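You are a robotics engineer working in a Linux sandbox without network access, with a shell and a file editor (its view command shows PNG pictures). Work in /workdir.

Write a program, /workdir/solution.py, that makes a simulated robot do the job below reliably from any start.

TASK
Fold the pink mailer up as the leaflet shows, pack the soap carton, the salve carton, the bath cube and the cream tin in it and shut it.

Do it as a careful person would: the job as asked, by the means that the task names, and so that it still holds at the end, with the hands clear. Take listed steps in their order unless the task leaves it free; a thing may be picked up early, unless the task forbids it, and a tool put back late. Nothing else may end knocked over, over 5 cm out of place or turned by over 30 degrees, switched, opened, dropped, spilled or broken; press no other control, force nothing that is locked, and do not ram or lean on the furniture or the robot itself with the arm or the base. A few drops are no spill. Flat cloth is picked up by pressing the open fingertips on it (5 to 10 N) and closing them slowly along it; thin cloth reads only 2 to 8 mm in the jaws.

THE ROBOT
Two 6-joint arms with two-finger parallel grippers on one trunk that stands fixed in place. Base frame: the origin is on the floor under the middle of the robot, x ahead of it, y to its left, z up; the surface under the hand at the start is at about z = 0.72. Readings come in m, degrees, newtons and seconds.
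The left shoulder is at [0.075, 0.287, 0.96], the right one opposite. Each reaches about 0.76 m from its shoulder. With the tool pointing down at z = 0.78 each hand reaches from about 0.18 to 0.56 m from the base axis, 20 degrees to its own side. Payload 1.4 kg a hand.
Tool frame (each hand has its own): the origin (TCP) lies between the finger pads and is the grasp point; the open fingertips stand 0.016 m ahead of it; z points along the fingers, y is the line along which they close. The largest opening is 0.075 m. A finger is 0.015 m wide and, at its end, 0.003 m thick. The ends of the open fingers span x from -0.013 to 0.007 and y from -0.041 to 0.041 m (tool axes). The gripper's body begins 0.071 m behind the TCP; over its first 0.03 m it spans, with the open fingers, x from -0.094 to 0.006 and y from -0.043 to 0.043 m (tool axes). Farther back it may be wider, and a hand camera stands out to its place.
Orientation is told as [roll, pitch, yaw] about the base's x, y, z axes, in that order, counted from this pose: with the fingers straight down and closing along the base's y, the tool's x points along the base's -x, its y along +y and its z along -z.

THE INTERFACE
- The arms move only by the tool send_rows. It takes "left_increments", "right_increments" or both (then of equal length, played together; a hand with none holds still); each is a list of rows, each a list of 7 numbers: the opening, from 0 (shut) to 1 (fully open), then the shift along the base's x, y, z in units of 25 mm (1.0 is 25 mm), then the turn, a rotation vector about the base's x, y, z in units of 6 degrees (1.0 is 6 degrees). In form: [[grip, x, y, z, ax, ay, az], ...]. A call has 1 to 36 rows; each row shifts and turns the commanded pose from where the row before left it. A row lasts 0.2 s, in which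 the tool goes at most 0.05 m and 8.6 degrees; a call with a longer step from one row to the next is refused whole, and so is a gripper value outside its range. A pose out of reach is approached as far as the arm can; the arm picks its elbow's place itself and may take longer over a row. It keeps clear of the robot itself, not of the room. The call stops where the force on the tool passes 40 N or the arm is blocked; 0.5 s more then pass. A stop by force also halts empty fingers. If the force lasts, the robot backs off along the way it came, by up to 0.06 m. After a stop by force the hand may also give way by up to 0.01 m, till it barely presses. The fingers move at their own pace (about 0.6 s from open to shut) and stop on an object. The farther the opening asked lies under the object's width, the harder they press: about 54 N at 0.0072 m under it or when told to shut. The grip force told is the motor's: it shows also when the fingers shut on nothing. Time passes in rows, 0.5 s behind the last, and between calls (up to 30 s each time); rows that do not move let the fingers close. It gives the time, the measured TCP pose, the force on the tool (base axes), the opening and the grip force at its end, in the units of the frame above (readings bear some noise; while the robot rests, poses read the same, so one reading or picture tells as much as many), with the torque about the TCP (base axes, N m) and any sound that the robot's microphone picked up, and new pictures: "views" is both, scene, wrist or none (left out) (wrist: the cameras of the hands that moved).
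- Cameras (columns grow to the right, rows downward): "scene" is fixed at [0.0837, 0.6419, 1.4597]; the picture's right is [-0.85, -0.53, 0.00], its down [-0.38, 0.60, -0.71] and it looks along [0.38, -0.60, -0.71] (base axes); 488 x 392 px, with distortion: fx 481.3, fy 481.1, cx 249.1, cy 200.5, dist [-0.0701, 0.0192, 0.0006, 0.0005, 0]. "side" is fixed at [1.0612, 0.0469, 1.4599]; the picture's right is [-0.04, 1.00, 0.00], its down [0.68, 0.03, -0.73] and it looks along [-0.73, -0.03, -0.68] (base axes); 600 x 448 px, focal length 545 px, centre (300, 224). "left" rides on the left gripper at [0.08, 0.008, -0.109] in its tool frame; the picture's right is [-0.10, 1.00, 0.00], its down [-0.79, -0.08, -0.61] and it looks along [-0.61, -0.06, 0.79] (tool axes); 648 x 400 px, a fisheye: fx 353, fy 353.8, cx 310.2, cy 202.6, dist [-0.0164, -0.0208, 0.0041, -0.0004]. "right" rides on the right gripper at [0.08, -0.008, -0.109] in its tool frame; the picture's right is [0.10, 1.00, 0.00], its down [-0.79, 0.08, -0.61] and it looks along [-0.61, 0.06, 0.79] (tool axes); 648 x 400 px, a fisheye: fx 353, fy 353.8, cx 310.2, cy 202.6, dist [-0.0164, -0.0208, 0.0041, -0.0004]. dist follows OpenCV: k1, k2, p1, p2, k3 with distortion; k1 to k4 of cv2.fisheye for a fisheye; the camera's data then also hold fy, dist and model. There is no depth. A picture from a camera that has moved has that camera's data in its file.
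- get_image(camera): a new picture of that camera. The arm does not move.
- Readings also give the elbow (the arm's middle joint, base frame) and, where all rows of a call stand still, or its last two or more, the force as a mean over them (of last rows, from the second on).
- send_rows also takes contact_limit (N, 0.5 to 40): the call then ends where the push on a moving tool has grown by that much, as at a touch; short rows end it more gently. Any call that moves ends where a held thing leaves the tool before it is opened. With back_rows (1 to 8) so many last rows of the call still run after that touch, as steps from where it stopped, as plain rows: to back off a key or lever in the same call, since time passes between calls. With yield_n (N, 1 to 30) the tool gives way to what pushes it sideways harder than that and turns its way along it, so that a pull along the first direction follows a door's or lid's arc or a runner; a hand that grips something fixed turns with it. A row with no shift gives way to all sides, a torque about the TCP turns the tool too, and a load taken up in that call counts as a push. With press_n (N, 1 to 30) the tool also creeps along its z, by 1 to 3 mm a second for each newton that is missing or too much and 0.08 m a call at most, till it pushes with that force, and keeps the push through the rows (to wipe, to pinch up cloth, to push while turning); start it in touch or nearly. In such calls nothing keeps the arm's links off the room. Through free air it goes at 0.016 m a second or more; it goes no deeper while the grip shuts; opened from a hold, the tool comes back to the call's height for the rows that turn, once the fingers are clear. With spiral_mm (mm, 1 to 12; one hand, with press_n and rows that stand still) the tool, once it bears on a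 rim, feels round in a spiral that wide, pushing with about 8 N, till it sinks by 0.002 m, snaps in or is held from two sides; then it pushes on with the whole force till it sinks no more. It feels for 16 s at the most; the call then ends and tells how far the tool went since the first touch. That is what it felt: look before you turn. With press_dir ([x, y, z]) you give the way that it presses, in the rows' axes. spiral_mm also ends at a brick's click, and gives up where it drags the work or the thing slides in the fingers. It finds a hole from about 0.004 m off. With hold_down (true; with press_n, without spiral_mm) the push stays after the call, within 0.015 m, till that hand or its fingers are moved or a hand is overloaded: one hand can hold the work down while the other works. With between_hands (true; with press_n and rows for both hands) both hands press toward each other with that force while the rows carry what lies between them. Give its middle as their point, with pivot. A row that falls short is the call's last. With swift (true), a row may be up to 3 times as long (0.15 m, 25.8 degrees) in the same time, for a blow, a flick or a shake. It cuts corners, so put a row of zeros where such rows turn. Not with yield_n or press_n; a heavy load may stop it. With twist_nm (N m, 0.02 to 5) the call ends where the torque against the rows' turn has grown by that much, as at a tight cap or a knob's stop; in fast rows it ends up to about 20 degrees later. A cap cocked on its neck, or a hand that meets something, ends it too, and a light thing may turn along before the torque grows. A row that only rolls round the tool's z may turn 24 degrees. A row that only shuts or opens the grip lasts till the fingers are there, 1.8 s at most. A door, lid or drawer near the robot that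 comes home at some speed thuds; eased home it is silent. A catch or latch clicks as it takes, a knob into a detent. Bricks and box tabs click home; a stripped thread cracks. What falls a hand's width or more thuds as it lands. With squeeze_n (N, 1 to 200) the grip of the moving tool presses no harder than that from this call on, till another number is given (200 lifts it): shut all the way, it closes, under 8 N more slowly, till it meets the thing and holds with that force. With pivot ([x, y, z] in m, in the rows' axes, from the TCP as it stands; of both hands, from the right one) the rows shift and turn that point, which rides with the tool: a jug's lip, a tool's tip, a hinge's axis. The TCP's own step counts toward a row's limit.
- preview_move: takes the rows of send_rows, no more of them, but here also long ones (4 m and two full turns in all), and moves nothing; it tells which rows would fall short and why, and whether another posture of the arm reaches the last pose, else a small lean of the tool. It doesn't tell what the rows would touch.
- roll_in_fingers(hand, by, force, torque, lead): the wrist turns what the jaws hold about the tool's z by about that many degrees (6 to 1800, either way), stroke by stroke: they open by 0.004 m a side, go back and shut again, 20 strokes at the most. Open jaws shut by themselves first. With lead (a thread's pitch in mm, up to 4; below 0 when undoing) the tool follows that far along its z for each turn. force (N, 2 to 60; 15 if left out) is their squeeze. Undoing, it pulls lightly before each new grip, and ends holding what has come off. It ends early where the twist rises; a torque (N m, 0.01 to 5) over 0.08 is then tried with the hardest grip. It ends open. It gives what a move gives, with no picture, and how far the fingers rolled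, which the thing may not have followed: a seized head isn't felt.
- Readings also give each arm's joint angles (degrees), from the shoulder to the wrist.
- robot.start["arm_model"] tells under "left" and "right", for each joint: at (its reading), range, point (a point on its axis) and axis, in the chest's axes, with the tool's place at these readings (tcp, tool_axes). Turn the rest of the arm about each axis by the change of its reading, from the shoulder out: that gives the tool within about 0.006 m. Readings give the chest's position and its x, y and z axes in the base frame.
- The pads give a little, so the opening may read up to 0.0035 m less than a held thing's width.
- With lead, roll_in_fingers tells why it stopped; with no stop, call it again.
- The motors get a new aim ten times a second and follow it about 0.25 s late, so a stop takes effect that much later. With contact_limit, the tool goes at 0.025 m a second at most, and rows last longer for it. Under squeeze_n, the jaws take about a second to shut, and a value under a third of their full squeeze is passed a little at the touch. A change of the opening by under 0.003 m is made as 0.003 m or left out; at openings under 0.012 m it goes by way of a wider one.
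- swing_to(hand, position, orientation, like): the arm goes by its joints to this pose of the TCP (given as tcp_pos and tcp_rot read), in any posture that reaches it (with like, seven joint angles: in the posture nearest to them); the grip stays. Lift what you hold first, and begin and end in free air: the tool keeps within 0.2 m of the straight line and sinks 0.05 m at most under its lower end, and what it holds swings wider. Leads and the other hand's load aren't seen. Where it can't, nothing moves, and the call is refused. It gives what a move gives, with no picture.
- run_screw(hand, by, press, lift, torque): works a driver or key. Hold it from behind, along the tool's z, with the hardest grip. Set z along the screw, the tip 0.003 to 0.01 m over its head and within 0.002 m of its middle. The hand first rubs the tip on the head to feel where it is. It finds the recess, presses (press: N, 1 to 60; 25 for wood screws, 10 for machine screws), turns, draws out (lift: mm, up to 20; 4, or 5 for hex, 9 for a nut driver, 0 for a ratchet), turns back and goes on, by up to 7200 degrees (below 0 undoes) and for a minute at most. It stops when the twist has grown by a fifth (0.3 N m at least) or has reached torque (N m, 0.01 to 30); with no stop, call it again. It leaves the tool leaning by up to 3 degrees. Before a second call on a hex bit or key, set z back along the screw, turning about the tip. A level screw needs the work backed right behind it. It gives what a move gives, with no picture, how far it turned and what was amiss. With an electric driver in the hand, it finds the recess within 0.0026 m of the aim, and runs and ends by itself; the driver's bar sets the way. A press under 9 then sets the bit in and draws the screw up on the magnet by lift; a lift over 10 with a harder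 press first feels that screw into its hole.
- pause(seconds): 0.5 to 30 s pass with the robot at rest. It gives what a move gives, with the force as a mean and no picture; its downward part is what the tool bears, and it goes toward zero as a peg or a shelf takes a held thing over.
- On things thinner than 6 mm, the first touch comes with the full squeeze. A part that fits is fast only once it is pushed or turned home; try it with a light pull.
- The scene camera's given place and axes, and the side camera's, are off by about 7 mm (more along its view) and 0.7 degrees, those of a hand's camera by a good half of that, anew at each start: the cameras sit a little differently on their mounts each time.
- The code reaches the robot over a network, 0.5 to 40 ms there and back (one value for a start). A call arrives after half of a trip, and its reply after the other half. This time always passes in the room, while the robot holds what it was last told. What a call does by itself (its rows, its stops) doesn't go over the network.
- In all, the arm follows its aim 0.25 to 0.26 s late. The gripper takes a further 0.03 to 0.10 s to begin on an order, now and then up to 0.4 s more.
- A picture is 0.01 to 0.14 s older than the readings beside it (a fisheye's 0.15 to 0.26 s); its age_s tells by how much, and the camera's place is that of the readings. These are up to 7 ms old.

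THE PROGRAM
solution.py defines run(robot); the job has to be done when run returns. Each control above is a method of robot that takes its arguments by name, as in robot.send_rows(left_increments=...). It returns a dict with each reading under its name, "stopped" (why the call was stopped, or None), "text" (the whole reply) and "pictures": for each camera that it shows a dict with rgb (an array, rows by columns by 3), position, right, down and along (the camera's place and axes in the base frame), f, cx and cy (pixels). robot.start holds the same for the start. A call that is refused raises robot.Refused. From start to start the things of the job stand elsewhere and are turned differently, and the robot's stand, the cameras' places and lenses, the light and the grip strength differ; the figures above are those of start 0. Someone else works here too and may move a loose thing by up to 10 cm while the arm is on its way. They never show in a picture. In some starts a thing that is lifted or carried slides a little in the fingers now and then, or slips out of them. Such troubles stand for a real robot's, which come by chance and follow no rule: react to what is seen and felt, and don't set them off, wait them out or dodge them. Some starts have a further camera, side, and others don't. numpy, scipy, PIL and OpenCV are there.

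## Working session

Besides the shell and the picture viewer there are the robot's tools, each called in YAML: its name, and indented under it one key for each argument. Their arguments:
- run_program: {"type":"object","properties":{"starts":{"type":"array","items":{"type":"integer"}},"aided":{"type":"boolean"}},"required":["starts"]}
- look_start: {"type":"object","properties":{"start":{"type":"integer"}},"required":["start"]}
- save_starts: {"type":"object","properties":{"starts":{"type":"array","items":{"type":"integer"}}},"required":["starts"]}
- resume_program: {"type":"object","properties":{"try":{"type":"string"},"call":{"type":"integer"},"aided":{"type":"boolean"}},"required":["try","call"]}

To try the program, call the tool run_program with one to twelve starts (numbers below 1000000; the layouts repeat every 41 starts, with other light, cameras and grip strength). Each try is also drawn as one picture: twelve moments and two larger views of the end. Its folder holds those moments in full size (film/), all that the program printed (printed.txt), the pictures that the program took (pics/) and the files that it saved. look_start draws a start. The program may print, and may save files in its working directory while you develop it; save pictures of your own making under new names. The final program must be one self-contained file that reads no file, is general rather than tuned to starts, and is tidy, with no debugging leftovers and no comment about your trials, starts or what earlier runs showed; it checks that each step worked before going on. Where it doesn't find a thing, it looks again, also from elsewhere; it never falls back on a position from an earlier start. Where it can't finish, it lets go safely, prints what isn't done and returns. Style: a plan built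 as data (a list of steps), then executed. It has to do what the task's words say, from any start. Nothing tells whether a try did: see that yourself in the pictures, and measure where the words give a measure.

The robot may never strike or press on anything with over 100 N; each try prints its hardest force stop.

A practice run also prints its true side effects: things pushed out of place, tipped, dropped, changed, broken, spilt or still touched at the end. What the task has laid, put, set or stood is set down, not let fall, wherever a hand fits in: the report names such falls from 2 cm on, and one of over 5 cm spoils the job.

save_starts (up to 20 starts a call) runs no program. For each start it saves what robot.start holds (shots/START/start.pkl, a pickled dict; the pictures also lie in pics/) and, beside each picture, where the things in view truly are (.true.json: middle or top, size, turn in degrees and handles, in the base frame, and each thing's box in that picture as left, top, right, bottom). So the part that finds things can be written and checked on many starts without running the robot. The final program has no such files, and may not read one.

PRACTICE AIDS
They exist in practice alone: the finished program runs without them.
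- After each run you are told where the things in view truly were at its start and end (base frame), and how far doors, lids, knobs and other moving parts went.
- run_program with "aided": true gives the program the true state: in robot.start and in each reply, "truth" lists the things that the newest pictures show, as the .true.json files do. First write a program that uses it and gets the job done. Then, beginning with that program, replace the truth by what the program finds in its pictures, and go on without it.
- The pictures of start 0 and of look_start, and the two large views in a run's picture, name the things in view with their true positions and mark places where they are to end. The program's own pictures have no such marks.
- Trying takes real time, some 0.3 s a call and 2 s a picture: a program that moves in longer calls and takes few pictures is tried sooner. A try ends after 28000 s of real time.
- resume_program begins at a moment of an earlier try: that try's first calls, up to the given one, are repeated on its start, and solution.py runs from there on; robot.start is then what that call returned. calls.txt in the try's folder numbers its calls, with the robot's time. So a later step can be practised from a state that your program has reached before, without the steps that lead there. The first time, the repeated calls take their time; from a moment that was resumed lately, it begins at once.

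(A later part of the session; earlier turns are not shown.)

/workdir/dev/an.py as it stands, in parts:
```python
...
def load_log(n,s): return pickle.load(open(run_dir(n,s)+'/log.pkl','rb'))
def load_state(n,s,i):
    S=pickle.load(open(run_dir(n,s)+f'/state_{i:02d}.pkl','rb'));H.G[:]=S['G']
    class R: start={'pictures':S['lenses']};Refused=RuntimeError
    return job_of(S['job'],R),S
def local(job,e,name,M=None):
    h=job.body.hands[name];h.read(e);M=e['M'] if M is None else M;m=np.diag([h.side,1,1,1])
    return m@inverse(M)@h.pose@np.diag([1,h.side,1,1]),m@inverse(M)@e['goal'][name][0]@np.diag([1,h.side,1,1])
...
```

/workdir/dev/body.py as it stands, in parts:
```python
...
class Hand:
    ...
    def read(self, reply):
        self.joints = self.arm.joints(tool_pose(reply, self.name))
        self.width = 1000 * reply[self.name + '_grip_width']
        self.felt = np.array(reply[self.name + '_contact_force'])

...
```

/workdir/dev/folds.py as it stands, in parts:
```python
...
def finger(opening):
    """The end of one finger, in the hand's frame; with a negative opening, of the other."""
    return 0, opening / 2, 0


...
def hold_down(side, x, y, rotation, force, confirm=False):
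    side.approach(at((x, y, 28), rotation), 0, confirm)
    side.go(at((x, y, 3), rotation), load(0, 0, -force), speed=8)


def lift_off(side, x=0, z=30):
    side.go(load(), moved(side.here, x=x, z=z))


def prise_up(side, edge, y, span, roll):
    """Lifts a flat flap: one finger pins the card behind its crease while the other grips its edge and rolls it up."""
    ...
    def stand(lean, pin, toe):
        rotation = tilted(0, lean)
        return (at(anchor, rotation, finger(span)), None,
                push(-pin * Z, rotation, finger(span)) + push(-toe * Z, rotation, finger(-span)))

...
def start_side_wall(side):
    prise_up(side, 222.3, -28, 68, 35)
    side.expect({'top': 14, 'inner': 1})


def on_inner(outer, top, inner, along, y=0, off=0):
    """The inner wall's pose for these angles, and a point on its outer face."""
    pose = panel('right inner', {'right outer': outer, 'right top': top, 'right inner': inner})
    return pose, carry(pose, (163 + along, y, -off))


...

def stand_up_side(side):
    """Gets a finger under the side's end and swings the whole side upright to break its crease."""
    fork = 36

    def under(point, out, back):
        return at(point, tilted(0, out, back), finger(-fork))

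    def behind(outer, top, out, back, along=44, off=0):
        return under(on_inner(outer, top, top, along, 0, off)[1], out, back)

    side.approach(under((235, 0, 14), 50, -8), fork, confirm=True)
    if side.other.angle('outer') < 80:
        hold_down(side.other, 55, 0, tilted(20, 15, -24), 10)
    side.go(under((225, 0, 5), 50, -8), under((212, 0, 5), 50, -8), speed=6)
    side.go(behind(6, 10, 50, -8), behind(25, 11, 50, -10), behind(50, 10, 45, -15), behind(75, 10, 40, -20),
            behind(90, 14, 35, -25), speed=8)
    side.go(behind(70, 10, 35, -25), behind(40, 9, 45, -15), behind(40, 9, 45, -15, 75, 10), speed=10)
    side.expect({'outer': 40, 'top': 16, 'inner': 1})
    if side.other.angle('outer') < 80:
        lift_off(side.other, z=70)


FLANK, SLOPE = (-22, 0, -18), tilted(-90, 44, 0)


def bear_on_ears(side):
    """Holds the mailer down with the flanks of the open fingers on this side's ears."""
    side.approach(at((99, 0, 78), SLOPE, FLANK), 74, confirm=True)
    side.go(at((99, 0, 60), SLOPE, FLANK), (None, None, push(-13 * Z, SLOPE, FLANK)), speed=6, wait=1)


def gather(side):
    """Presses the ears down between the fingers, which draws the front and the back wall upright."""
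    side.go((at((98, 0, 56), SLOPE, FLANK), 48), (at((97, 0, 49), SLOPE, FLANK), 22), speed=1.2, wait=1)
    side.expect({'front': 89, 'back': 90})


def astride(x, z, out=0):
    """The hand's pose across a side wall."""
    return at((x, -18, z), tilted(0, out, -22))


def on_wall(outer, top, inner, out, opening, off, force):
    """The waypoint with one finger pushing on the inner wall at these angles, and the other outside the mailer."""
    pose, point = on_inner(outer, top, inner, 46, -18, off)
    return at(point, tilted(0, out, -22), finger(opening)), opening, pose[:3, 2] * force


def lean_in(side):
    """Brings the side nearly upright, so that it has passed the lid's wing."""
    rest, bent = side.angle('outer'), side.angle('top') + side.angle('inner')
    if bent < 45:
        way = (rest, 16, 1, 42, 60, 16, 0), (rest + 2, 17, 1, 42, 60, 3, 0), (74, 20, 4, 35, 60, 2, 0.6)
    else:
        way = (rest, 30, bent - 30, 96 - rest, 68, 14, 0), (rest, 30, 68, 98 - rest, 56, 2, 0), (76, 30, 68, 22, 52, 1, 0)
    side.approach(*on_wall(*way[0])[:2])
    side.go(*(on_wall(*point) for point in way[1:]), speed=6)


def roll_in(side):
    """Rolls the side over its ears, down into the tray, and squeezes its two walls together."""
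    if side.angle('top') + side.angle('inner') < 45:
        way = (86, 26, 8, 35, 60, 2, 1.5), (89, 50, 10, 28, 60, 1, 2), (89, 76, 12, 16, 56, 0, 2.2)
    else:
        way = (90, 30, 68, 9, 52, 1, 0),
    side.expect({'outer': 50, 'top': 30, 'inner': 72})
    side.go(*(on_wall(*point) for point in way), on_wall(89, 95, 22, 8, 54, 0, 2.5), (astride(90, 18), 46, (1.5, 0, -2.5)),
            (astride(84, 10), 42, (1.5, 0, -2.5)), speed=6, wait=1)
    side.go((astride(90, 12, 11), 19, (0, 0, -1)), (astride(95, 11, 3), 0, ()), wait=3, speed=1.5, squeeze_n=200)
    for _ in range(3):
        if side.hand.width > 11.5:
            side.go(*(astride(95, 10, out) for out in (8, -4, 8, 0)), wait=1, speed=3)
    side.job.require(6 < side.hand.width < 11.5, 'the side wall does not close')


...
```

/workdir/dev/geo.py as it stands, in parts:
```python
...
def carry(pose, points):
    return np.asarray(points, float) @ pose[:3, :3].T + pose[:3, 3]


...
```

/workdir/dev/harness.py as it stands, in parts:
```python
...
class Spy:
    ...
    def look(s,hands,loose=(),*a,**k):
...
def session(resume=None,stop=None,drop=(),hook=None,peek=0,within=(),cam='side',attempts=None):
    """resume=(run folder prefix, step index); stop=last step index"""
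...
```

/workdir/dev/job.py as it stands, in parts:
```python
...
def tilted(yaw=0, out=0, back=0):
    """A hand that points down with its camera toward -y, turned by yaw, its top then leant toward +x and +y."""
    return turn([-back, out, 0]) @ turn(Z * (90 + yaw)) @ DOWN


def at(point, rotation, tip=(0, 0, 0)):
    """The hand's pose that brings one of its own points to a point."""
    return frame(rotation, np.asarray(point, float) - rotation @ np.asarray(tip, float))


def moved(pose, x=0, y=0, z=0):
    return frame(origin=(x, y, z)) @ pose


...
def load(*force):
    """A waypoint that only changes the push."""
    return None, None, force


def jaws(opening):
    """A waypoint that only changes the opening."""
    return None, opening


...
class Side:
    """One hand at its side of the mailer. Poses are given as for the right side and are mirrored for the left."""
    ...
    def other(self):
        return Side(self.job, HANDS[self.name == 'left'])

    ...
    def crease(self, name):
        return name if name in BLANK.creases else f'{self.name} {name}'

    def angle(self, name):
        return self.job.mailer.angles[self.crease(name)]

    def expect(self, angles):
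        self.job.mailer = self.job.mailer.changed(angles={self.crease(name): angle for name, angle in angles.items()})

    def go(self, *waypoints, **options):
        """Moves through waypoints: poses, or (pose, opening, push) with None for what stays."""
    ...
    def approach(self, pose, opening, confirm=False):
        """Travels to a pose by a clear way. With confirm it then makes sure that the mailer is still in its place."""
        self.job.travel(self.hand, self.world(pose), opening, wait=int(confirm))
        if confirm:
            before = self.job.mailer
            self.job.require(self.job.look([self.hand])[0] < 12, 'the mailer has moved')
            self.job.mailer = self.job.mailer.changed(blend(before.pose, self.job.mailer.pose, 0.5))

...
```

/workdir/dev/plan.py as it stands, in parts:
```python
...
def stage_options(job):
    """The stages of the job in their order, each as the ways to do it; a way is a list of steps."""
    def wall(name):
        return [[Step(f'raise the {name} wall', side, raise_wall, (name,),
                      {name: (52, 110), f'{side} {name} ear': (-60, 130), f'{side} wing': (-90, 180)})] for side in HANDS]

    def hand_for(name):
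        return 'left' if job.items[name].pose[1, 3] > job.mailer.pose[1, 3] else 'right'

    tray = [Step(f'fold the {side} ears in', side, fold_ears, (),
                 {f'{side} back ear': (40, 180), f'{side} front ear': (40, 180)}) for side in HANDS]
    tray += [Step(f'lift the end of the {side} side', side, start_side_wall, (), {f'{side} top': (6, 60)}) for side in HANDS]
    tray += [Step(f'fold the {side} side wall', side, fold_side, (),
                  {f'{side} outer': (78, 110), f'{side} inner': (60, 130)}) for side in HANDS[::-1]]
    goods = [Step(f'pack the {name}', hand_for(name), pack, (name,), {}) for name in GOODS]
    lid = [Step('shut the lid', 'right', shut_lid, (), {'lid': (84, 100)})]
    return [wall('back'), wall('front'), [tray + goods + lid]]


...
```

```bash
cd /workdir/dev; cat > /tmp/t.py <<'E'
from an import *
job,S=load_state(88,3,4)
for run,a,b in ((94,307,322),(88,307,320)):
    print('run',run)
    for e in load_log(run,3):
        if a<e['n']<=b and e['call']=='send_rows' and 'prise' in e['where']:
            p,g=local(job,e,'left');w=e['left_grip_width']*1000
            print(e['n'],e['where'].split('/')[-1],'pin',carry(p,(0,w/2,0)),'toe',carry(p,(0,-w/2,0)),'off',(p-g)[:3,3],'w',round(w,1),'N',e['left_grasp_force'],e['left_contact_force'])
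E
python3 - < /tmp/t.py; sed -n '/^def prise_up/,/^# For each wall/p' folds.py
```

```text
run 94
308 prise_up:40 pin [153.1 -30.   31.7] toe [228.  -29.8  28.6] off [ 0.3 -1.9 -1.2] w 75.0 N 0.1 [0.1, 0.7, 1.0]
312 prise_up:41 pin [155.6 -29.6   2.4] toe [230.5 -29.2  -0.4] off [ 2.8 -1.4 -0.4] w 75.0 N 0.0 [-2.4, 0.5, 10.5]
313 prise_up:42 pin [156.6 -30.1   2.5] toe [224.9 -29.5  -0.2] off [ 2.5 -1.8 -0.2] w 68.3 N 0.6 [-0.2, 0.4, 10.2]
314 prise_up:43 pin [157.7 -30.6   1.6] toe [225.6 -30.   -0.6] off [ 3.4 -2.3 -0.9] w 68.0 N 1.2 [-0.2, 0.9, 29.3]
315 prise_up:44 pin [158.3 -30.8   1.4] toe [225.8 -30.4  -0.8] off [ 3.8 -2.6 -1.1] w 67.5 N 11.7 [-0.4, 0.6, 28.9]
316 prise_up:45 pin [159.7 -24.2   4.1] toe [209.4 -25.6  36.2] off [ 2.4  3.1 -2. ] w 59.1 N 0.0 [0.6, 5.5, 21.2]
317 prise_up:48 pin [159.1 -27.1  48.1] toe [234.1 -26.9  47.6] off [2.3 1.  0.1] w 75.0 N 0.0 [4.0, -1.8, -1.5]
run 88
308 prise_up:39 pin [157.4 -25.7  33.1] toe [228.4 -25.7  29.6] off [-0.1  0.3  0. ] w 71.1 N 0.1 [-0.1, -0.9, 2.1]
312 prise_up:40 pin [159.3 -27.4   2.9] toe [230.4 -27.   -0.3] off [ 1.8 -1.2 -0. ] w 71.1 N 0.1 [-3.2, -0.2, 11.0]
313 prise_up:41 pin [165.4 -27.5   2.5] toe [224.7 -27.3   0. ] off [ 2.1 -1.4 -0.1] w 59.4 N 5.8 [-3.2, 0.7, 10.2]
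314 prise_up:42 pin [166.6 -28.6   1.2] toe [226.  -28.2  -1.1] off [ 3.3 -2.4 -1.3] w 59.4 N 6.0 [-1.1, 0.8, 31.0]
315 prise_up:43 pin [166.6 -28.6   1.2] toe [226.  -28.3  -1.1] off [ 3.3 -2.4 -1.3] w 59.4 N 5.9 [-0.4, 0.7, 31.2]
316 prise_up:44 pin [165.  -28.5   3.2] toe [210.8 -28.3  34.9] off [ 0.1 -2.4 -0.4] w 55.7 N 9.9 [-1.9, 1.9, 22.3]
317 prise_up:47 pin [162.5 -24.6  48.8] toe [235.  -24.9  48.4] off [1.7 1.3 0.9] w 72.5 N 0.0 [3.4, -1.5, -1.3]
def prise_up(side, edge, y, span, roll):
    """Lifts a flat flap: one finger pins the card behind its crease while the other grips its edge and rolls it up."""
    anchor, level = (edge - span, y, CARD), math.degrees(CARD / span)

    def stand(lean, pin, toe):
        rotation = tilted(0, lean)
        return (at(anchor, rotation, finger(span)), None,
                push(-pin * Z, rotation, finger(span)) + push(-toe * Z, rotation, finger(-span)))

    start = stand(level, 0, 0)[0]
    out = max(0, 5.5 - (OPEN - span) / 2)
    side.approach(moved(start, x=out, z=30), OPEN, confirm=True)
    side.go(moved(start, x=out, z=8), (moved(start, x=out), None, stand(level, 4, 4)[2]), speed=6, wait=1)
    side.go((start, span), wait=3)
    side.go(stand(level, 22, 5), wait=1)
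    side.go(jaws(span - 8), wait=4, squeeze_n=10)
    side.go(stand(level, 22, 2.5), stand(level, 22, 0),
            *(stand(-angle, 22, -min(2, angle / 2.5)) for angle in (0, 2, 5, *np.linspace(9, roll, 4))), wait=2)
    top, _, pin = stand(-roll, 17.6, 0)
    side.go((None, OPEN, pin), (moved(top, x=4 + out), None, ()),
            at(np.add(anchor, (4 + out, 0, 45)), tilted(), finger(span)), squeeze_n=200)


# For each wall: the hand's slant on the ear, how far along it and at what angle it is taken, where and how the other
```

```bash
cd /workdir/dev; python3 - <<'E'
s=open('folds.py').read()
s=s.replace('''    out = max(0, 5.5 - (OPEN - span) / 2)
    side.approach(moved(start, x=out, z=30), OPEN, confirm=True)
    side.go(moved(start, x=out, z=8), (moved(start, x=out), None, stand(level, 4, 4)[2]), speed=6, wait=1)
    side.go((start, span), wait=3)''','''    side.approach(moved(start, z=30), min(OPEN, span + 13), confirm=True)
    side.go(moved(start, z=8), start, stand(level, 4, 4), speed=6, wait=1)
    side.go(jaws(span), wait=3)''').replace("side.go((None, OPEN, pin), (moved(top, x=4 + out), None, ()),\n            at(np.add(anchor, (4 + out, 0, 45))","side.go((None, min(OPEN, span + 14), pin), (moved(top, x=4), None, ()),\n            at(np.add(anchor, (4, 0, 45))")
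s=s.replace('''    prise_up(side, 222.3, -28, 68, 35)
    side.expect({'top': 14, 'inner': 1})''','''    prise_up(side, 222.3, -26, 58.5, 35)
    side.expect({'top': 2, 'inner': 14})''')
a=s.index('def stand_up_side(side):');b=s.index('FLANK, SLOPE')
s=s[:a]+'''def stand_up_side(side):
    """Gets a finger under the side's end, swings the side upright and pushes low on its inner wall to break both creases."""
    fork, first = 46, side.other.angle('outer') < 80

    def under(point, out, back):
        return at(point, tilted(0, out, back), finger(-fork))

    def behind(outer, top, inner, along, out, back, force=(0, 0), off=0):
        pose, point = on_inner(outer, top, inner, along, 0, off)
        return under(point, out, back), None, pose[:3, :3] @ (force[0], 0, force[1])

    side.approach(under((235, 0, 14), 50, -8), fork, confirm=True)
    if first:
        hold_down(side.other, 55, 0, tilted(20, 15, -24), 16)
    side.go(under((225, 0, 5), 50, -8), under((212, 0, 5), 50, -8), speed=6)
    side.go(behind(6, 2, 18, 42, 50, -8), behind(25, 2, 20, 34, 50, -10, (-0.5, 0)), behind(50, 3, 20, 26, 45, -15, (-1, 0.5)),
            behind(75, 4, 20, 22, 40, -20, (-1, 1)), speed=8)
    side.other.go(load(-3, 0, -16))
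    side.go(behind(96, 10, 24, 21, 35, -25, (0.5, 3.5)), behind(98, 24, 26, 26, 32, -25, (2, 3.5)),
            behind(98, 40, 26, 34, 28, -25, (1.5, 2)), speed=5, wait=1)
    side.go(behind(85, 28, 20, 38, 35, -25), behind(50, 17, 15, 44, 40, -15), behind(50, 17, 15, 70, 40, -15, off=14), speed=10)
    side.expect({'outer': 48, 'top': 17, 'inner': 15})
    if first:
        lift_off(side.other, z=70)
    else:
        side.other.go(load(0, 0, -12))


'''+s[b:]
s=s.replace("    if bent < 45:\n        way = (rest, 16, 1, 42, 60, 16, 0), (rest + 2, 17, 1, 42, 60, 3, 0), (74, 20, 4, 35, 60, 2, 0.6)","    if bent < 60:\n        way = (rest, bent - 15, 15, 42, 60, 16, 0), (rest + 2, bent - 14, 15, 42, 60, 3, 0), (74, 24, 18, 35, 60, 2, 0.5)")
s=s.replace("if side.angle('top') + side.angle('inner') < 45:","if side.angle('top') + side.angle('inner') < 60:")
s=s.replace("way = (86, 26, 8, 35, 60, 2, 1.5), (89, 50, 10, 28, 60, 1, 2), (89, 76, 12, 16, 56, 0, 2.2)","way = (88, 36, 24, 28, 60, 1, 1.8), (89, 60, 28, 16, 56, 0, 2.2)")
s=s.replace("on_wall(89, 95, 22, 8, 54, 0, 2.5)","on_wall(89, 86, 32, 8, 54, 0, 2.5)")
s=s.replace('''    pose, point = on_inner(outer, top, inner, 46, -18, off)
    return at(point, tilted(0, out, -22), finger(opening)), opening, pose[:3, 2] * force''','''    pose, point = on_inner(outer, top, inner, 34 + (top + inner) / 10, -18, off)
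    return at(point, tilted(0, out, -22), finger(opening)), opening, (pose[:3, 2] + pose[:3, 0] / 2) * force''')
open('folds.py','w').write(s)
s=open('plan.py').read()
s=s.replace("{f'{side} top': (6, 60)}","{f'{side} inner': (6, 60)}")
open('plan.py','w').write(s)
E
cat > ../solution.py <<'E'
import sys; sys.path.insert(0,'/workdir/dev')
from harness import *
def hook(job,plan,spy):
    side=Side(job,'right');other=side.other
    show=lambda tag:spy.show(tag,side,('top','inner','outer','front','back'))
    spy.peek=36;stand_up_side(side);spy.peek=0;job.look([side.hand], [side.crease('outer')]);show('stood');bear_on_ears(other);lean_in(side);gather(other);show('gathered')
    spy.peek=9;roll_in(side);spy.peek=0
    show('shut')
    for squeeze,force in ((8,14),(12,18),(8,14)):
        if job.body.clicks: break
        side.go(load(),(astride(95, 10), 13), wait=2, squeeze_n=200);show('eased')
        side.go(astride(95, 20), speed=7)
        side.go(jaws(0), wait=4, squeeze_n=squeeze)
        side.go((astride(94, 17), None, (0, 0, -force / 2)), (astride(93, 14), None, (0, 0, -force)), speed=1.5, wait=2);show((squeeze,force))
run=session(resume=('088_start3',6),hook=hook,attempts=1,within=('roll_in','stand_up_side'),cam='scene side')
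E
python3 dry.py 3
```

```text
3 [449. 122. -95.] 300.0 [382.  74. -64.]l [ 382.  105. -115.]l [424. -20. -92.]l 0 D Aso 1 D 2 Asa Acr D 3 4 5 6 !!fold the right side wall: the arms would meet STOP could not fold the right side wall | t 447 n 146 p 109 cpu 39
```

```bash
cd /workdir; ls; ls dev; wc -l dev/*.py; cat solution.py
```

```text
dev
dry.sh
pics
runs
shots
solution.py
start0
__pycache__
an.py
body.py
build.py
cal.pkl
cal0.py
cal1.py
calib.py
cam.py
dry.py
fit0.py
folds.py
geo.py
harness.py
job.py
kin.py
lab.py
ls.py
maps.py
model.py
mont.py
off.py
old
parts.py
plan.py
rig.py
sight.py
things.py
vt.py
    34 dev/an.py
   254 dev/body.py
    17 dev/build.py
    38 dev/cal0.py
    24 dev/cal1.py
    42 dev/calib.py
    31 dev/cam.py
    55 dev/dry.py
    68 dev/fit0.py
   361 dev/folds.py
   112 dev/geo.py
   142 dev/harness.py
   327 dev/job.py
    67 dev/kin.py
   396 dev/lab.py
    11 dev/ls.py
    52 dev/maps.py
   107 dev/model.py
    16 dev/mont.py
    68 dev/off.py
    17 dev/parts.py
   315 dev/plan.py
   108 dev/rig.py
   246 dev/sight.py
   137 dev/things.py
    23 dev/vt.py
  3068 total
import sys; sys.path.insert(0,'/workdir/dev')
from harness import *
def hook(job,plan,spy):
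    side=Side(job,'right');other=side.other
    show=lambda tag:spy.show(tag,side,('top','inner','outer','front','back'))
    spy.peek=36;stand_up_side(side);spy.peek=0;job.look([side.hand], [side.crease('outer')]);show('stood');bear_on_ears(other);lean_in(side);gather(other);show('gathered')
    spy.peek=9;roll_in(side);spy.peek=0
    show('shut')
    for squeeze,force in ((8,14),(12,18),(8,14)):
        if job.body.clicks: break
        side.go(load(),(astride(95, 10), 13), wait=2, squeeze_n=200);show('eased')
        side.go(astride(95, 20), speed=7)
        side.go(jaws(0), wait=4, squeeze_n=squeeze)
        side.go((astride(94, 17), None, (0, 0, -force / 2)), (astride(93, 14), None, (0, 0, -force)), speed=1.5, wait=2);show((squeeze,force))
run=session(resume=('088_start3',6),hook=hook,attempts=1,within=('roll_in','stand_up_side'),cam='scene side')
```

```bash
cd /workdir/dev; cat folds.py
```

```text
from job import *

# ---------------------------------------------------------------- folding the tray


def finger(opening):
    """The end of one finger, in the hand's frame; with a negative opening, of the other."""
    return 0, opening / 2, 0


def push(force, rotation, tip):
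    """Force and torque about the hand's middle for a push with one of its points."""
    return np.r_[force, np.cross(rotation @ np.asarray(tip, float), force) / 1000]


def panel(name, angles):
    return BLANK.poses(angles)[name]


def hold_down(side, x, y, rotation, force, confirm=False):
    side.approach(at((x, y, 28), rotation), 0, confirm)
    side.go(at((x, y, 3), rotation), load(0, 0, -force), speed=8)


def lift_off(side, x=0, z=30):
    side.go(load(), moved(side.here, x=x, z=z))


def prise_up(side, edge, y, span, roll):
    """Lifts a flat flap: one finger pins the card behind its crease while the other grips its edge and rolls it up."""
    anchor, level = (edge - span, y, CARD), math.degrees(CARD / span)

    def stand(lean, pin, toe):
        rotation = tilted(0, lean)
        return (at(anchor, rotation, finger(span)), None,
                push(-pin * Z, rotation, finger(span)) + push(-toe * Z, rotation, finger(-span)))

    start = stand(level, 0, 0)[0]
    side.approach(moved(start, z=30), min(OPEN, span + 13), confirm=True)
    side.go(moved(start, z=8), start, stand(level, 4, 4), speed=6, wait=1)
    side.go(jaws(span), wait=3)
    side.go(stand(level, 22, 5), wait=1)
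    side.go(jaws(span - 8), wait=4, squeeze_n=10)
    side.go(stand(level, 22, 2.5), stand(level, 22, 0),
            *(stand(-angle, 22, -min(2, angle / 2.5)) for angle in (0, 2, 5, *np.linspace(9, roll, 4))), wait=2)
    top, _, pin = stand(-roll, 17.6, 0)
    side.go((None, min(OPEN, span + 14), pin), (moved(top, x=4), None, ()),
            at(np.add(anchor, (4, 0, 45)), tilted(), finger(span)), squeeze_n=200)


# For each wall: the hand's slant on the ear, how far along it and at what angle it is taken, where and how the other
# hand holds the blank meanwhile, and the crank's way as (wall's angle, ear's angle, upward push).
CRANKS = {
    'back': (28, 32, 66, (60, 0, tilted(0, 25, 0), 10),
             ((15, 55, 1), (30, 48, 1), (60, 28, 0), (90, 0, -1), (110, -15, -3), (125, -24, -4), (140, -30, -5))),
    'front': (43, 24, 60, (55, -15, tilted(90, 25, -10), 8),
              ((30, 42, 0), (60, 30, 0), (75, 15, 0), (90, -8, -1), (105, -25, -3), (120, -30, -4), (142, -36, -5))),
}


def raise_wall(side, wall):
    """Takes the wall by its ear and cranks it well past upright, so that it stands when it springs back."""
    slant, along, taken, holder, way = CRANKS[wall]
    s, ear, rest, fork = (1 if wall == 'back' else -1), wall + ' ear', side.angle(wall), 36

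    def on_ear(bend, fold, slant=slant, along=along, height=41, opening=0, lag=0):
        rotation = turn(-Y * lag) @ turn(Z * s * slant) @ tilted(0, 90)
        return panel('right ' + ear, {wall: bend, 'right ' + ear: fold}) @ at(
            (95 + along, s * (54 + height), 0 if opening else CARD / 2), rotation, finger(-opening))

    def under(x, y, z):
        return panel(wall, {wall: rest}) @ at((x, s * y, z), turn(Z * s * 10) @ tilted(0, 52), finger(-fork))

    if side.angle(ear) < 10 and rest < 8:
        prise_up(side, 145, s * 76, 64, 29)
        side.expect({ear: 15})
    side.approach(under(160, 88, 14), fork, confirm=True)
    hold_down(side.other, *holder)
    side.go(under(150, 87, 5.5), under(135, 85, 5.5), speed=6)
    side.go(*(on_ear(rest, fold, slant * share, 38, 36, fork, lag) for fold, lag, share in
              ((30, 15, 0.45), (45, 10, 0.7), (taken, 4, 1))), on_ear(rest, taken, opening=fork), speed=6)
    side.go(*((on_ear(rest, taken, opening=fork * share), fork * share) for share in (0.75, 0.5, 0.25, 0)), wait=3)
    side.expect({ear: taken})
    side.job.require(side.hand.width > 1.2, f'the {ear} is not in the fingers')
    lift_off(side.other, x=10, z=20)
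    side.job.stand_back(side.other.hand)
    way = [(on_ear(bend, fold), None, (0, 0, force)) for bend, fold, force in way if bend > rest + 10]
    side.go(*way, speed=6)
    side.job.pause(6)
    side.go(*way[-2:-4:-1], (way[-4][0], None, ()), speed=8)
    side.go(jaws(24), jaws(24), drawn_back(side.here, 50), speed=10)
    side.expect({wall: 70, ear: -3})


# The way of the shut fingers behind each ear: its angle; how far along it, up it and off it they are; their lean.
SWEEPS = {
    'back': ((0, 66, 28, 20, 0, 55, -5), (0, 35, 28, 20, 0, 55, -5), (25, 33, 26, 13, 0, 50, -20),
             (50, 35, 22, 6, 0, 45, -27), (90, 41, 17, 4, 0, 32, -38), (125, 42, 16, 5, 0, 25, -42),
             (160, 42, 16, 5, 0, 10, -45)),
    'front': ((0, 66, 26, 22, -45, 32, -20), (0, 34, 26, 22, -45, 32, -20), (45, 38, 22, 6, -30, 36, -25),
              (90, 42, 16, 4, -10, 38, -20), (125, 42, 16, 6, 0, 35, -15), (160, 42, 16, 7, 0, 28, -6)),
}


def fold_ears(side):
    """Sweeps both ears of one side far in, so that they spring back to a right angle."""
    hold_down(side.other, 140, 0, tilted(60, 20, -10), 14)
    for wall, sweep in SWEEPS.items():
        s, ear, way = (1 if wall == 'back' else -1), wall + ' ear', []
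        if wall == 'front' or side.angle(ear) < 40:
            for fold, along, height, off, *lean in sweep:
                pose = panel('right ' + ear, {wall: side.angle(wall), 'right ' + ear: fold})
                way.append((at(carry(pose, (95 + along, s * (54 + height), -off)), tilted(*lean)), 0,
                            pose[:3, 2] * 0.8 * (fold > 30)))
            side.approach(way[0][0], 0, confirm=wall == 'back')
            side.go(*way[1:], speed=8, wait=1)
            side.go((way[-2][0], 0, ()), way[-3][0], moved(way[-3][0], x=25), moved(way[-3][0], x=50, z=25), speed=12)
            side.expect({ear: 82})
    lift_off(side.other)


def start_side_wall(side):
    prise_up(side, 222.3, -26, 58.5, 35)
    side.expect({'top': 2, 'inner': 14})


def on_inner(outer, top, inner, along, y=0, off=0):
    """The inner wall's pose for these angles, and a point on its outer face."""
    pose = panel('right inner', {'right outer': outer, 'right top': top, 'right inner': inner})
    return pose, carry(pose, (163 + along, y, -off))


def clasp(side, confirm=False):
    """Takes hold of a finished side wall."""
    rotation = tilted(0, 0, -28)
    side.approach(at((95, -32, 80), rotation), 30, confirm)
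    side.go(at((95, -12, 40), rotation), (at((95, -12, 39), rotation), 0), wait=3, speed=10, squeeze_n=20)
    side.go(load(0, 0, -12))


def unclasp(side):
    side.go(load(), (moved(side.here, z=1), 30), moved(side.here, y=-22, z=43), squeeze_n=200, speed=12)


def stand_up_side(side):
    """Gets a finger under the side's end, swings the side upright and pushes low on its inner wall to break both creases."""
    fork, first = 46, side.other.angle('outer') < 80

    def under(point, out, back):
        return at(point, tilted(0, out, back), finger(-fork))

    def behind(outer, top, inner, along, out, back, force=(0, 0), off=0):
        pose, point = on_inner(outer, top, inner, along, 0, off)
        return under(point, out, back), None, pose[:3, :3] @ (force[0], 0, force[1])

    side.approach(under((235, 0, 14), 50, -8), fork, confirm=True)
    if first:
        hold_down(side.other, 55, 0, tilted(20, 15, -24), 16)
    side.go(under((225, 0, 5), 50, -8), under((212, 0, 5), 50, -8), speed=6)
    side.go(behind(6, 2, 18, 42, 50, -8), behind(25, 2, 20, 34, 50, -10, (-0.5, 0)), behind(50, 3, 20, 26, 45, -15, (-1, 0.5)),
            behind(75, 4, 20, 22, 40, -20, (-1, 1)), speed=8)
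    side.other.go(load(-3, 0, -16))
    side.go(behind(96, 10, 24, 21, 35, -25, (0.5, 3.5)), behind(98, 24, 26, 26, 32, -25, (2, 3.5)),
            behind(98, 40, 26, 34, 28, -25, (1.5, 2)), speed=5, wait=1)
    side.go(behind(85, 28, 20, 38, 35, -25), behind(50, 17, 15, 44, 40, -15), behind(50, 17, 15, 70, 40, -15, off=14), speed=10)
    side.expect({'outer': 48, 'top': 17, 'inner': 15})
    if first:
        lift_off(side.other, z=70)
    else:
        side.other.go(load(0, 0, -12))


FLANK, SLOPE = (-22, 0, -18), tilted(-90, 44, 0)


def bear_on_ears(side):
    """Holds the mailer down with the flanks of the open fingers on this side's ears."""
    side.approach(at((99, 0, 78), SLOPE, FLANK), 74, confirm=True)
    side.go(at((99, 0, 60), SLOPE, FLANK), (None, None, push(-13 * Z, SLOPE, FLANK)), speed=6, wait=1)


def gather(side):
    """Presses the ears down between the fingers, which draws the front and the back wall upright."""
    side.go((at((98, 0, 56), SLOPE, FLANK), 48), (at((97, 0, 49), SLOPE, FLANK), 22), speed=1.2, wait=1)
    side.expect({'front': 89, 'back': 90})


def astride(x, z, out=0):
    """The hand's pose across a side wall."""
    return at((x, -18, z), tilted(0, out, -22))


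def on_wall(outer, top, inner, out, opening, off, force):
    """The waypoint with one finger pushing on the inner wall at these angles, and the other outside the mailer."""
    pose, point = on_inner(outer, top, inner, 34 + (top + inner) / 10, -18, off)
    return at(point, tilted(0, out, -22), finger(opening)), opening, (pose[:3, 2] + pose[:3, 0] / 2) * force


def lean_in(side):
    """Brings the side nearly upright, so that it has passed the lid's wing."""
    rest, bent = side.angle('outer'), side.angle('top') + side.angle('inner')
    if bent < 60:
        way = (rest, bent - 15, 15, 42, 60, 16, 0), (rest + 2, bent - 14, 15, 42, 60, 3, 0), (74, 24, 18, 35, 60, 2, 0.5)
    else:
        way = (rest, 30, bent - 30, 96 - rest, 68, 14, 0), (rest, 30, 68, 98 - rest, 56, 2, 0), (76, 30, 68, 22, 52, 1, 0)
    side.approach(*on_wall(*way[0])[:2])
    side.go(*(on_wall(*point) for point in way[1:]), speed=6)


def roll_in(side):
    """Rolls the side over its ears, down into the tray, and squeezes its two walls together."""
    if side.angle('top') + side.angle('inner') < 60:
        way = (88, 36, 24, 28, 60, 1, 1.8), (89, 60, 28, 16, 56, 0, 2.2)
    else:
        way = (90, 30, 68, 9, 52, 1, 0),
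    side.expect({'outer': 50, 'top': 30, 'inner': 72})
    side.go(*(on_wall(*point) for point in way), on_wall(89, 86, 32, 8, 54, 0, 2.5), (astride(90, 18), 46, (1.5, 0, -2.5)),
            (astride(84, 10), 42, (1.5, 0, -2.5)), speed=6, wait=1)
    side.go((astride(90, 12, 11), 19, (0, 0, -1)), (astride(95, 11, 3), 0, ()), wait=3, speed=1.5, squeeze_n=200)
    for _ in range(3):
        if side.hand.width > 11.5:
            side.go(*(astride(95, 10, out) for out in (8, -4, 8, 0)), wait=1, speed=3)
    side.job.require(6 < side.hand.width < 11.5, 'the side wall does not close')


def press_tabs(side, clicks):
    """Strokes the inner wall down till both its tabs have clicked into their slots, and presses the wall home."""
    for squeeze, force in ((9, 15), (13, 21), (18, 27), (7, 13), (13, 21)):
        if side.job.body.clicks < clicks + 2:
            side.go((astride(95, 10), 14, ()), wait=3, squeeze_n=200)
            side.go(astride(95, 24), speed=7)
            side.go(jaws(0), wait=4, squeeze_n=squeeze)
            side.go((astride(94, 21), None, (0, 0, -force / 2)), (astride(93, 17), None, (0, 0, -force)), speed=1.5, wait=2)
    side.job.require(side.job.body.clicks > clicks, 'the tabs do not click')
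    side.expect({'outer': 90, 'top': 90, 'inner': 90})
    side.go((astride(95, 12), None, ()), (astride(95, 13), 24), wait=1, squeeze_n=200)
    side.go(moved(astride(96, 75), y=-12), (astride(95, 75), 0), speed=12)
    side.go(astride(94, 62), load(0, 0, -18), wait=2, speed=5)
    side.go(load(), moved(astride(96, 85), y=-10))


def fold_side(side):
    """Makes one double side wall, while the other hand keeps the tray square and in its place."""
    job, other, second = side.job, side.other, side.other.angle('outer') > 80
    if side.angle('outer') < 20 and side.angle('top') + side.angle('inner') < 8:
        start_side_wall(side)
    if second:
        clasp(other, confirm=True)
    if side.angle('outer') < 25:
        stand_up_side(side)
        job.look([side.hand], [side.crease('outer')])
        job.require(side.angle('outer') > 22, 'the side has not come up')
    clicks = job.body.clicks
    if not second:
        bear_on_ears(other)
    lean_in(side)
    if not second:
        gather(other)
    roll_in(side)
    press_tabs(side, clicks)
    if second:
        unclasp(other)
    else:
        lift_off(other, x=10, z=35)


# ---------------------------------------------------------------- shutting the lid
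# With the back wall upright, the lid's frame is the mailer's, turned about the lid's crease.


def lid_at(angle):
    return about((0, 54, 59.05), X * angle)


def on_wing(x, y, z=108, lid=0, out=72):
    return lid_at(lid) @ at((x, y, z), tilted(90, out, 0))


def hold_lid(side):
    """Pinches the lid across its flat wing."""
    lid = side.angle('lid')
    side.approach(on_wing(155, 54, 112, lid, 68), 34, confirm=True)
    side.go(on_wing(66, 54, 94, lid, 68), speed=10)
    side.go((on_wing(65, 54, 94, lid, 68), 0), wait=4, squeeze_n=40)
    side.job.require(side.hand.width > 1.2, 'the lid is not in the fingers')


def fold_wing(side):
    """Sweeps the wing round with one finger and pinches it flat on the lid; the hand keeps holding both."""
    lid, opening = side.angle('lid'), 42
    swing = [(38, 18)] + [(39 * math.cos(a) + 4 * math.sin(a), 4 * math.cos(a) - 39 * math.sin(a))
                          for a in np.radians([15, 35, 60, 85, 105, 122])]
    way = [lid_at(lid) @ at((87 + x, 54 + y, 112), tilted(90, 72, 0), finger(opening)) for x, y in swing]
    side.approach(moved(way[0], x=22), opening)
    side.go(way[0])
    side.track(way[1:])
    side.go((on_wing(66, 51, lid=lid), 0, ()), speed=3, wait=4, squeeze_n=40)
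    side.expect({'wing': 172})
    side.job.require(side.hand.width > 3.5, 'the wing is not folded')


def release_wing(side, lid):
    side.go((on_wing(72, 44, lid=lid), 28, ()), (on_wing(88, 42, lid=lid), 36), on_wing(130, 42, lid=lid),
            speed=5, squeeze_n=200)
    side.expect({'wing': 100})


def wedge(lid, tuck, back, along, x):
    """Pose and opening with the front finger on the tuck and the rear one on the lid."""
    front, rear = math.radians(180 - tuck - lid + back), math.radians(lid - back)
    opening = along * math.cos(front) * (math.tan(rear) + math.tan(front)) + 3
    point = carry(panel('tuck', {'back': 90, 'lid': lid, 'tuck': tuck}), (x, 216.2 + along, 0))
    return at(point, tilted(90, 0, -back), finger(opening)), opening


def on_lid(lid, back, off, opening=72):
    """Pose and opening with the rear finger on the lid, that far from its end."""
    return at(carry(lid_at(lid), (30, 55.35, 163.5 - off)), tilted(90, 0, -back), finger(-opening)), opening


def fold_tuck(side, lid):
    """Sweeps the tuck down onto the wings and keeps it there between the fingers."""
    swing = [(40, 15)] + [(r * math.cos(a) + 3 * math.sin(a), 3 * math.cos(a) - r * math.sin(a))
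                          for r, a in zip((41, 41, 41, 39, 35), np.radians([15, 35, 60, 85, 105]))]
    way = [lid_at(lid) @ at((35, 54 + y, 163.5 + z), tilted(90, 0, 3 - z / 8), finger(44)) for z, y in swing]
    side.approach(moved(way[0], z=22), 44)
    side.go(way[0])
    side.track(way[1:])
    side.go((*wedge(lid, 118, 10, 28, 35), (0, 0, -5)), speed=4, wait=1)
    side.expect({'tuck': 116})


def shut_lid(side):
    """Folds the wings and the tuck, leads the tuck in behind the front wall and presses the lid down."""
    job, other, rest = side.job, side.other, side.angle('lid')
    hold_lid(other)
    fold_wing(side)
    grip = other.here
    other.go((grip, 34, ()), drawn_back(grip, 25), moved(drawn_back(grip, 25), x=70, z=15), speed=10, wait=1, squeeze_n=200)
    job.look([other.hand])
    fold_wing(other)
    release_wing(side, rest)
    other.go(on_wing(66, 51, lid=max(17, rest)), speed=5, wait=1)
    side.expect({'lid': max(15, rest)})
    job.look([side.hand], ['lid'])
    fold_tuck(side, side.angle('lid'))
    release_wing(other, side.angle('lid'))
    other.go(moved(other.here, x=50, z=20))
    side.go((*wedge(max(28, rest), 120, 16, 28, 35), (0, -1, -5)), speed=6)
    side.expect({'lid': max(28, rest)})
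    rotation = tilted(0, 54, 5)
    other.approach(at((45, 78, 42), rotation), 0)
    other.go(at((14, 70, 32), rotation), at((12, 62, 32), rotation), speed=6)
    for lid, back, force in ((45, 25, (0, 1.5, -4.5)), (58, 30, (0, 3, -3.5)), (64, 33, (0, 3.5, -3)), (70, 36, (0, 3.5, -3))):
        side.go((*wedge(lid, 122, back, 30, 30), force), speed=5)
    for pose, force in ((on_lid(72, 25, 26, 50), 3), (on_lid(76, 15, 24), 4), (on_lid(84, 12, 24), 5), (on_lid(90, 10, 24), 12)):
        side.go((*pose, (0, 0, -force)), speed=4, wait=1)
    job.pause(8)
    side.go(load(), on_lid(60, 10, 24)[0], speed=4)
    other.go(at((20, 72, 34), rotation), at((45, 78, 42), rotation), speed=8)
    side.expect({'lid': 90, 'tuck': 88})
```

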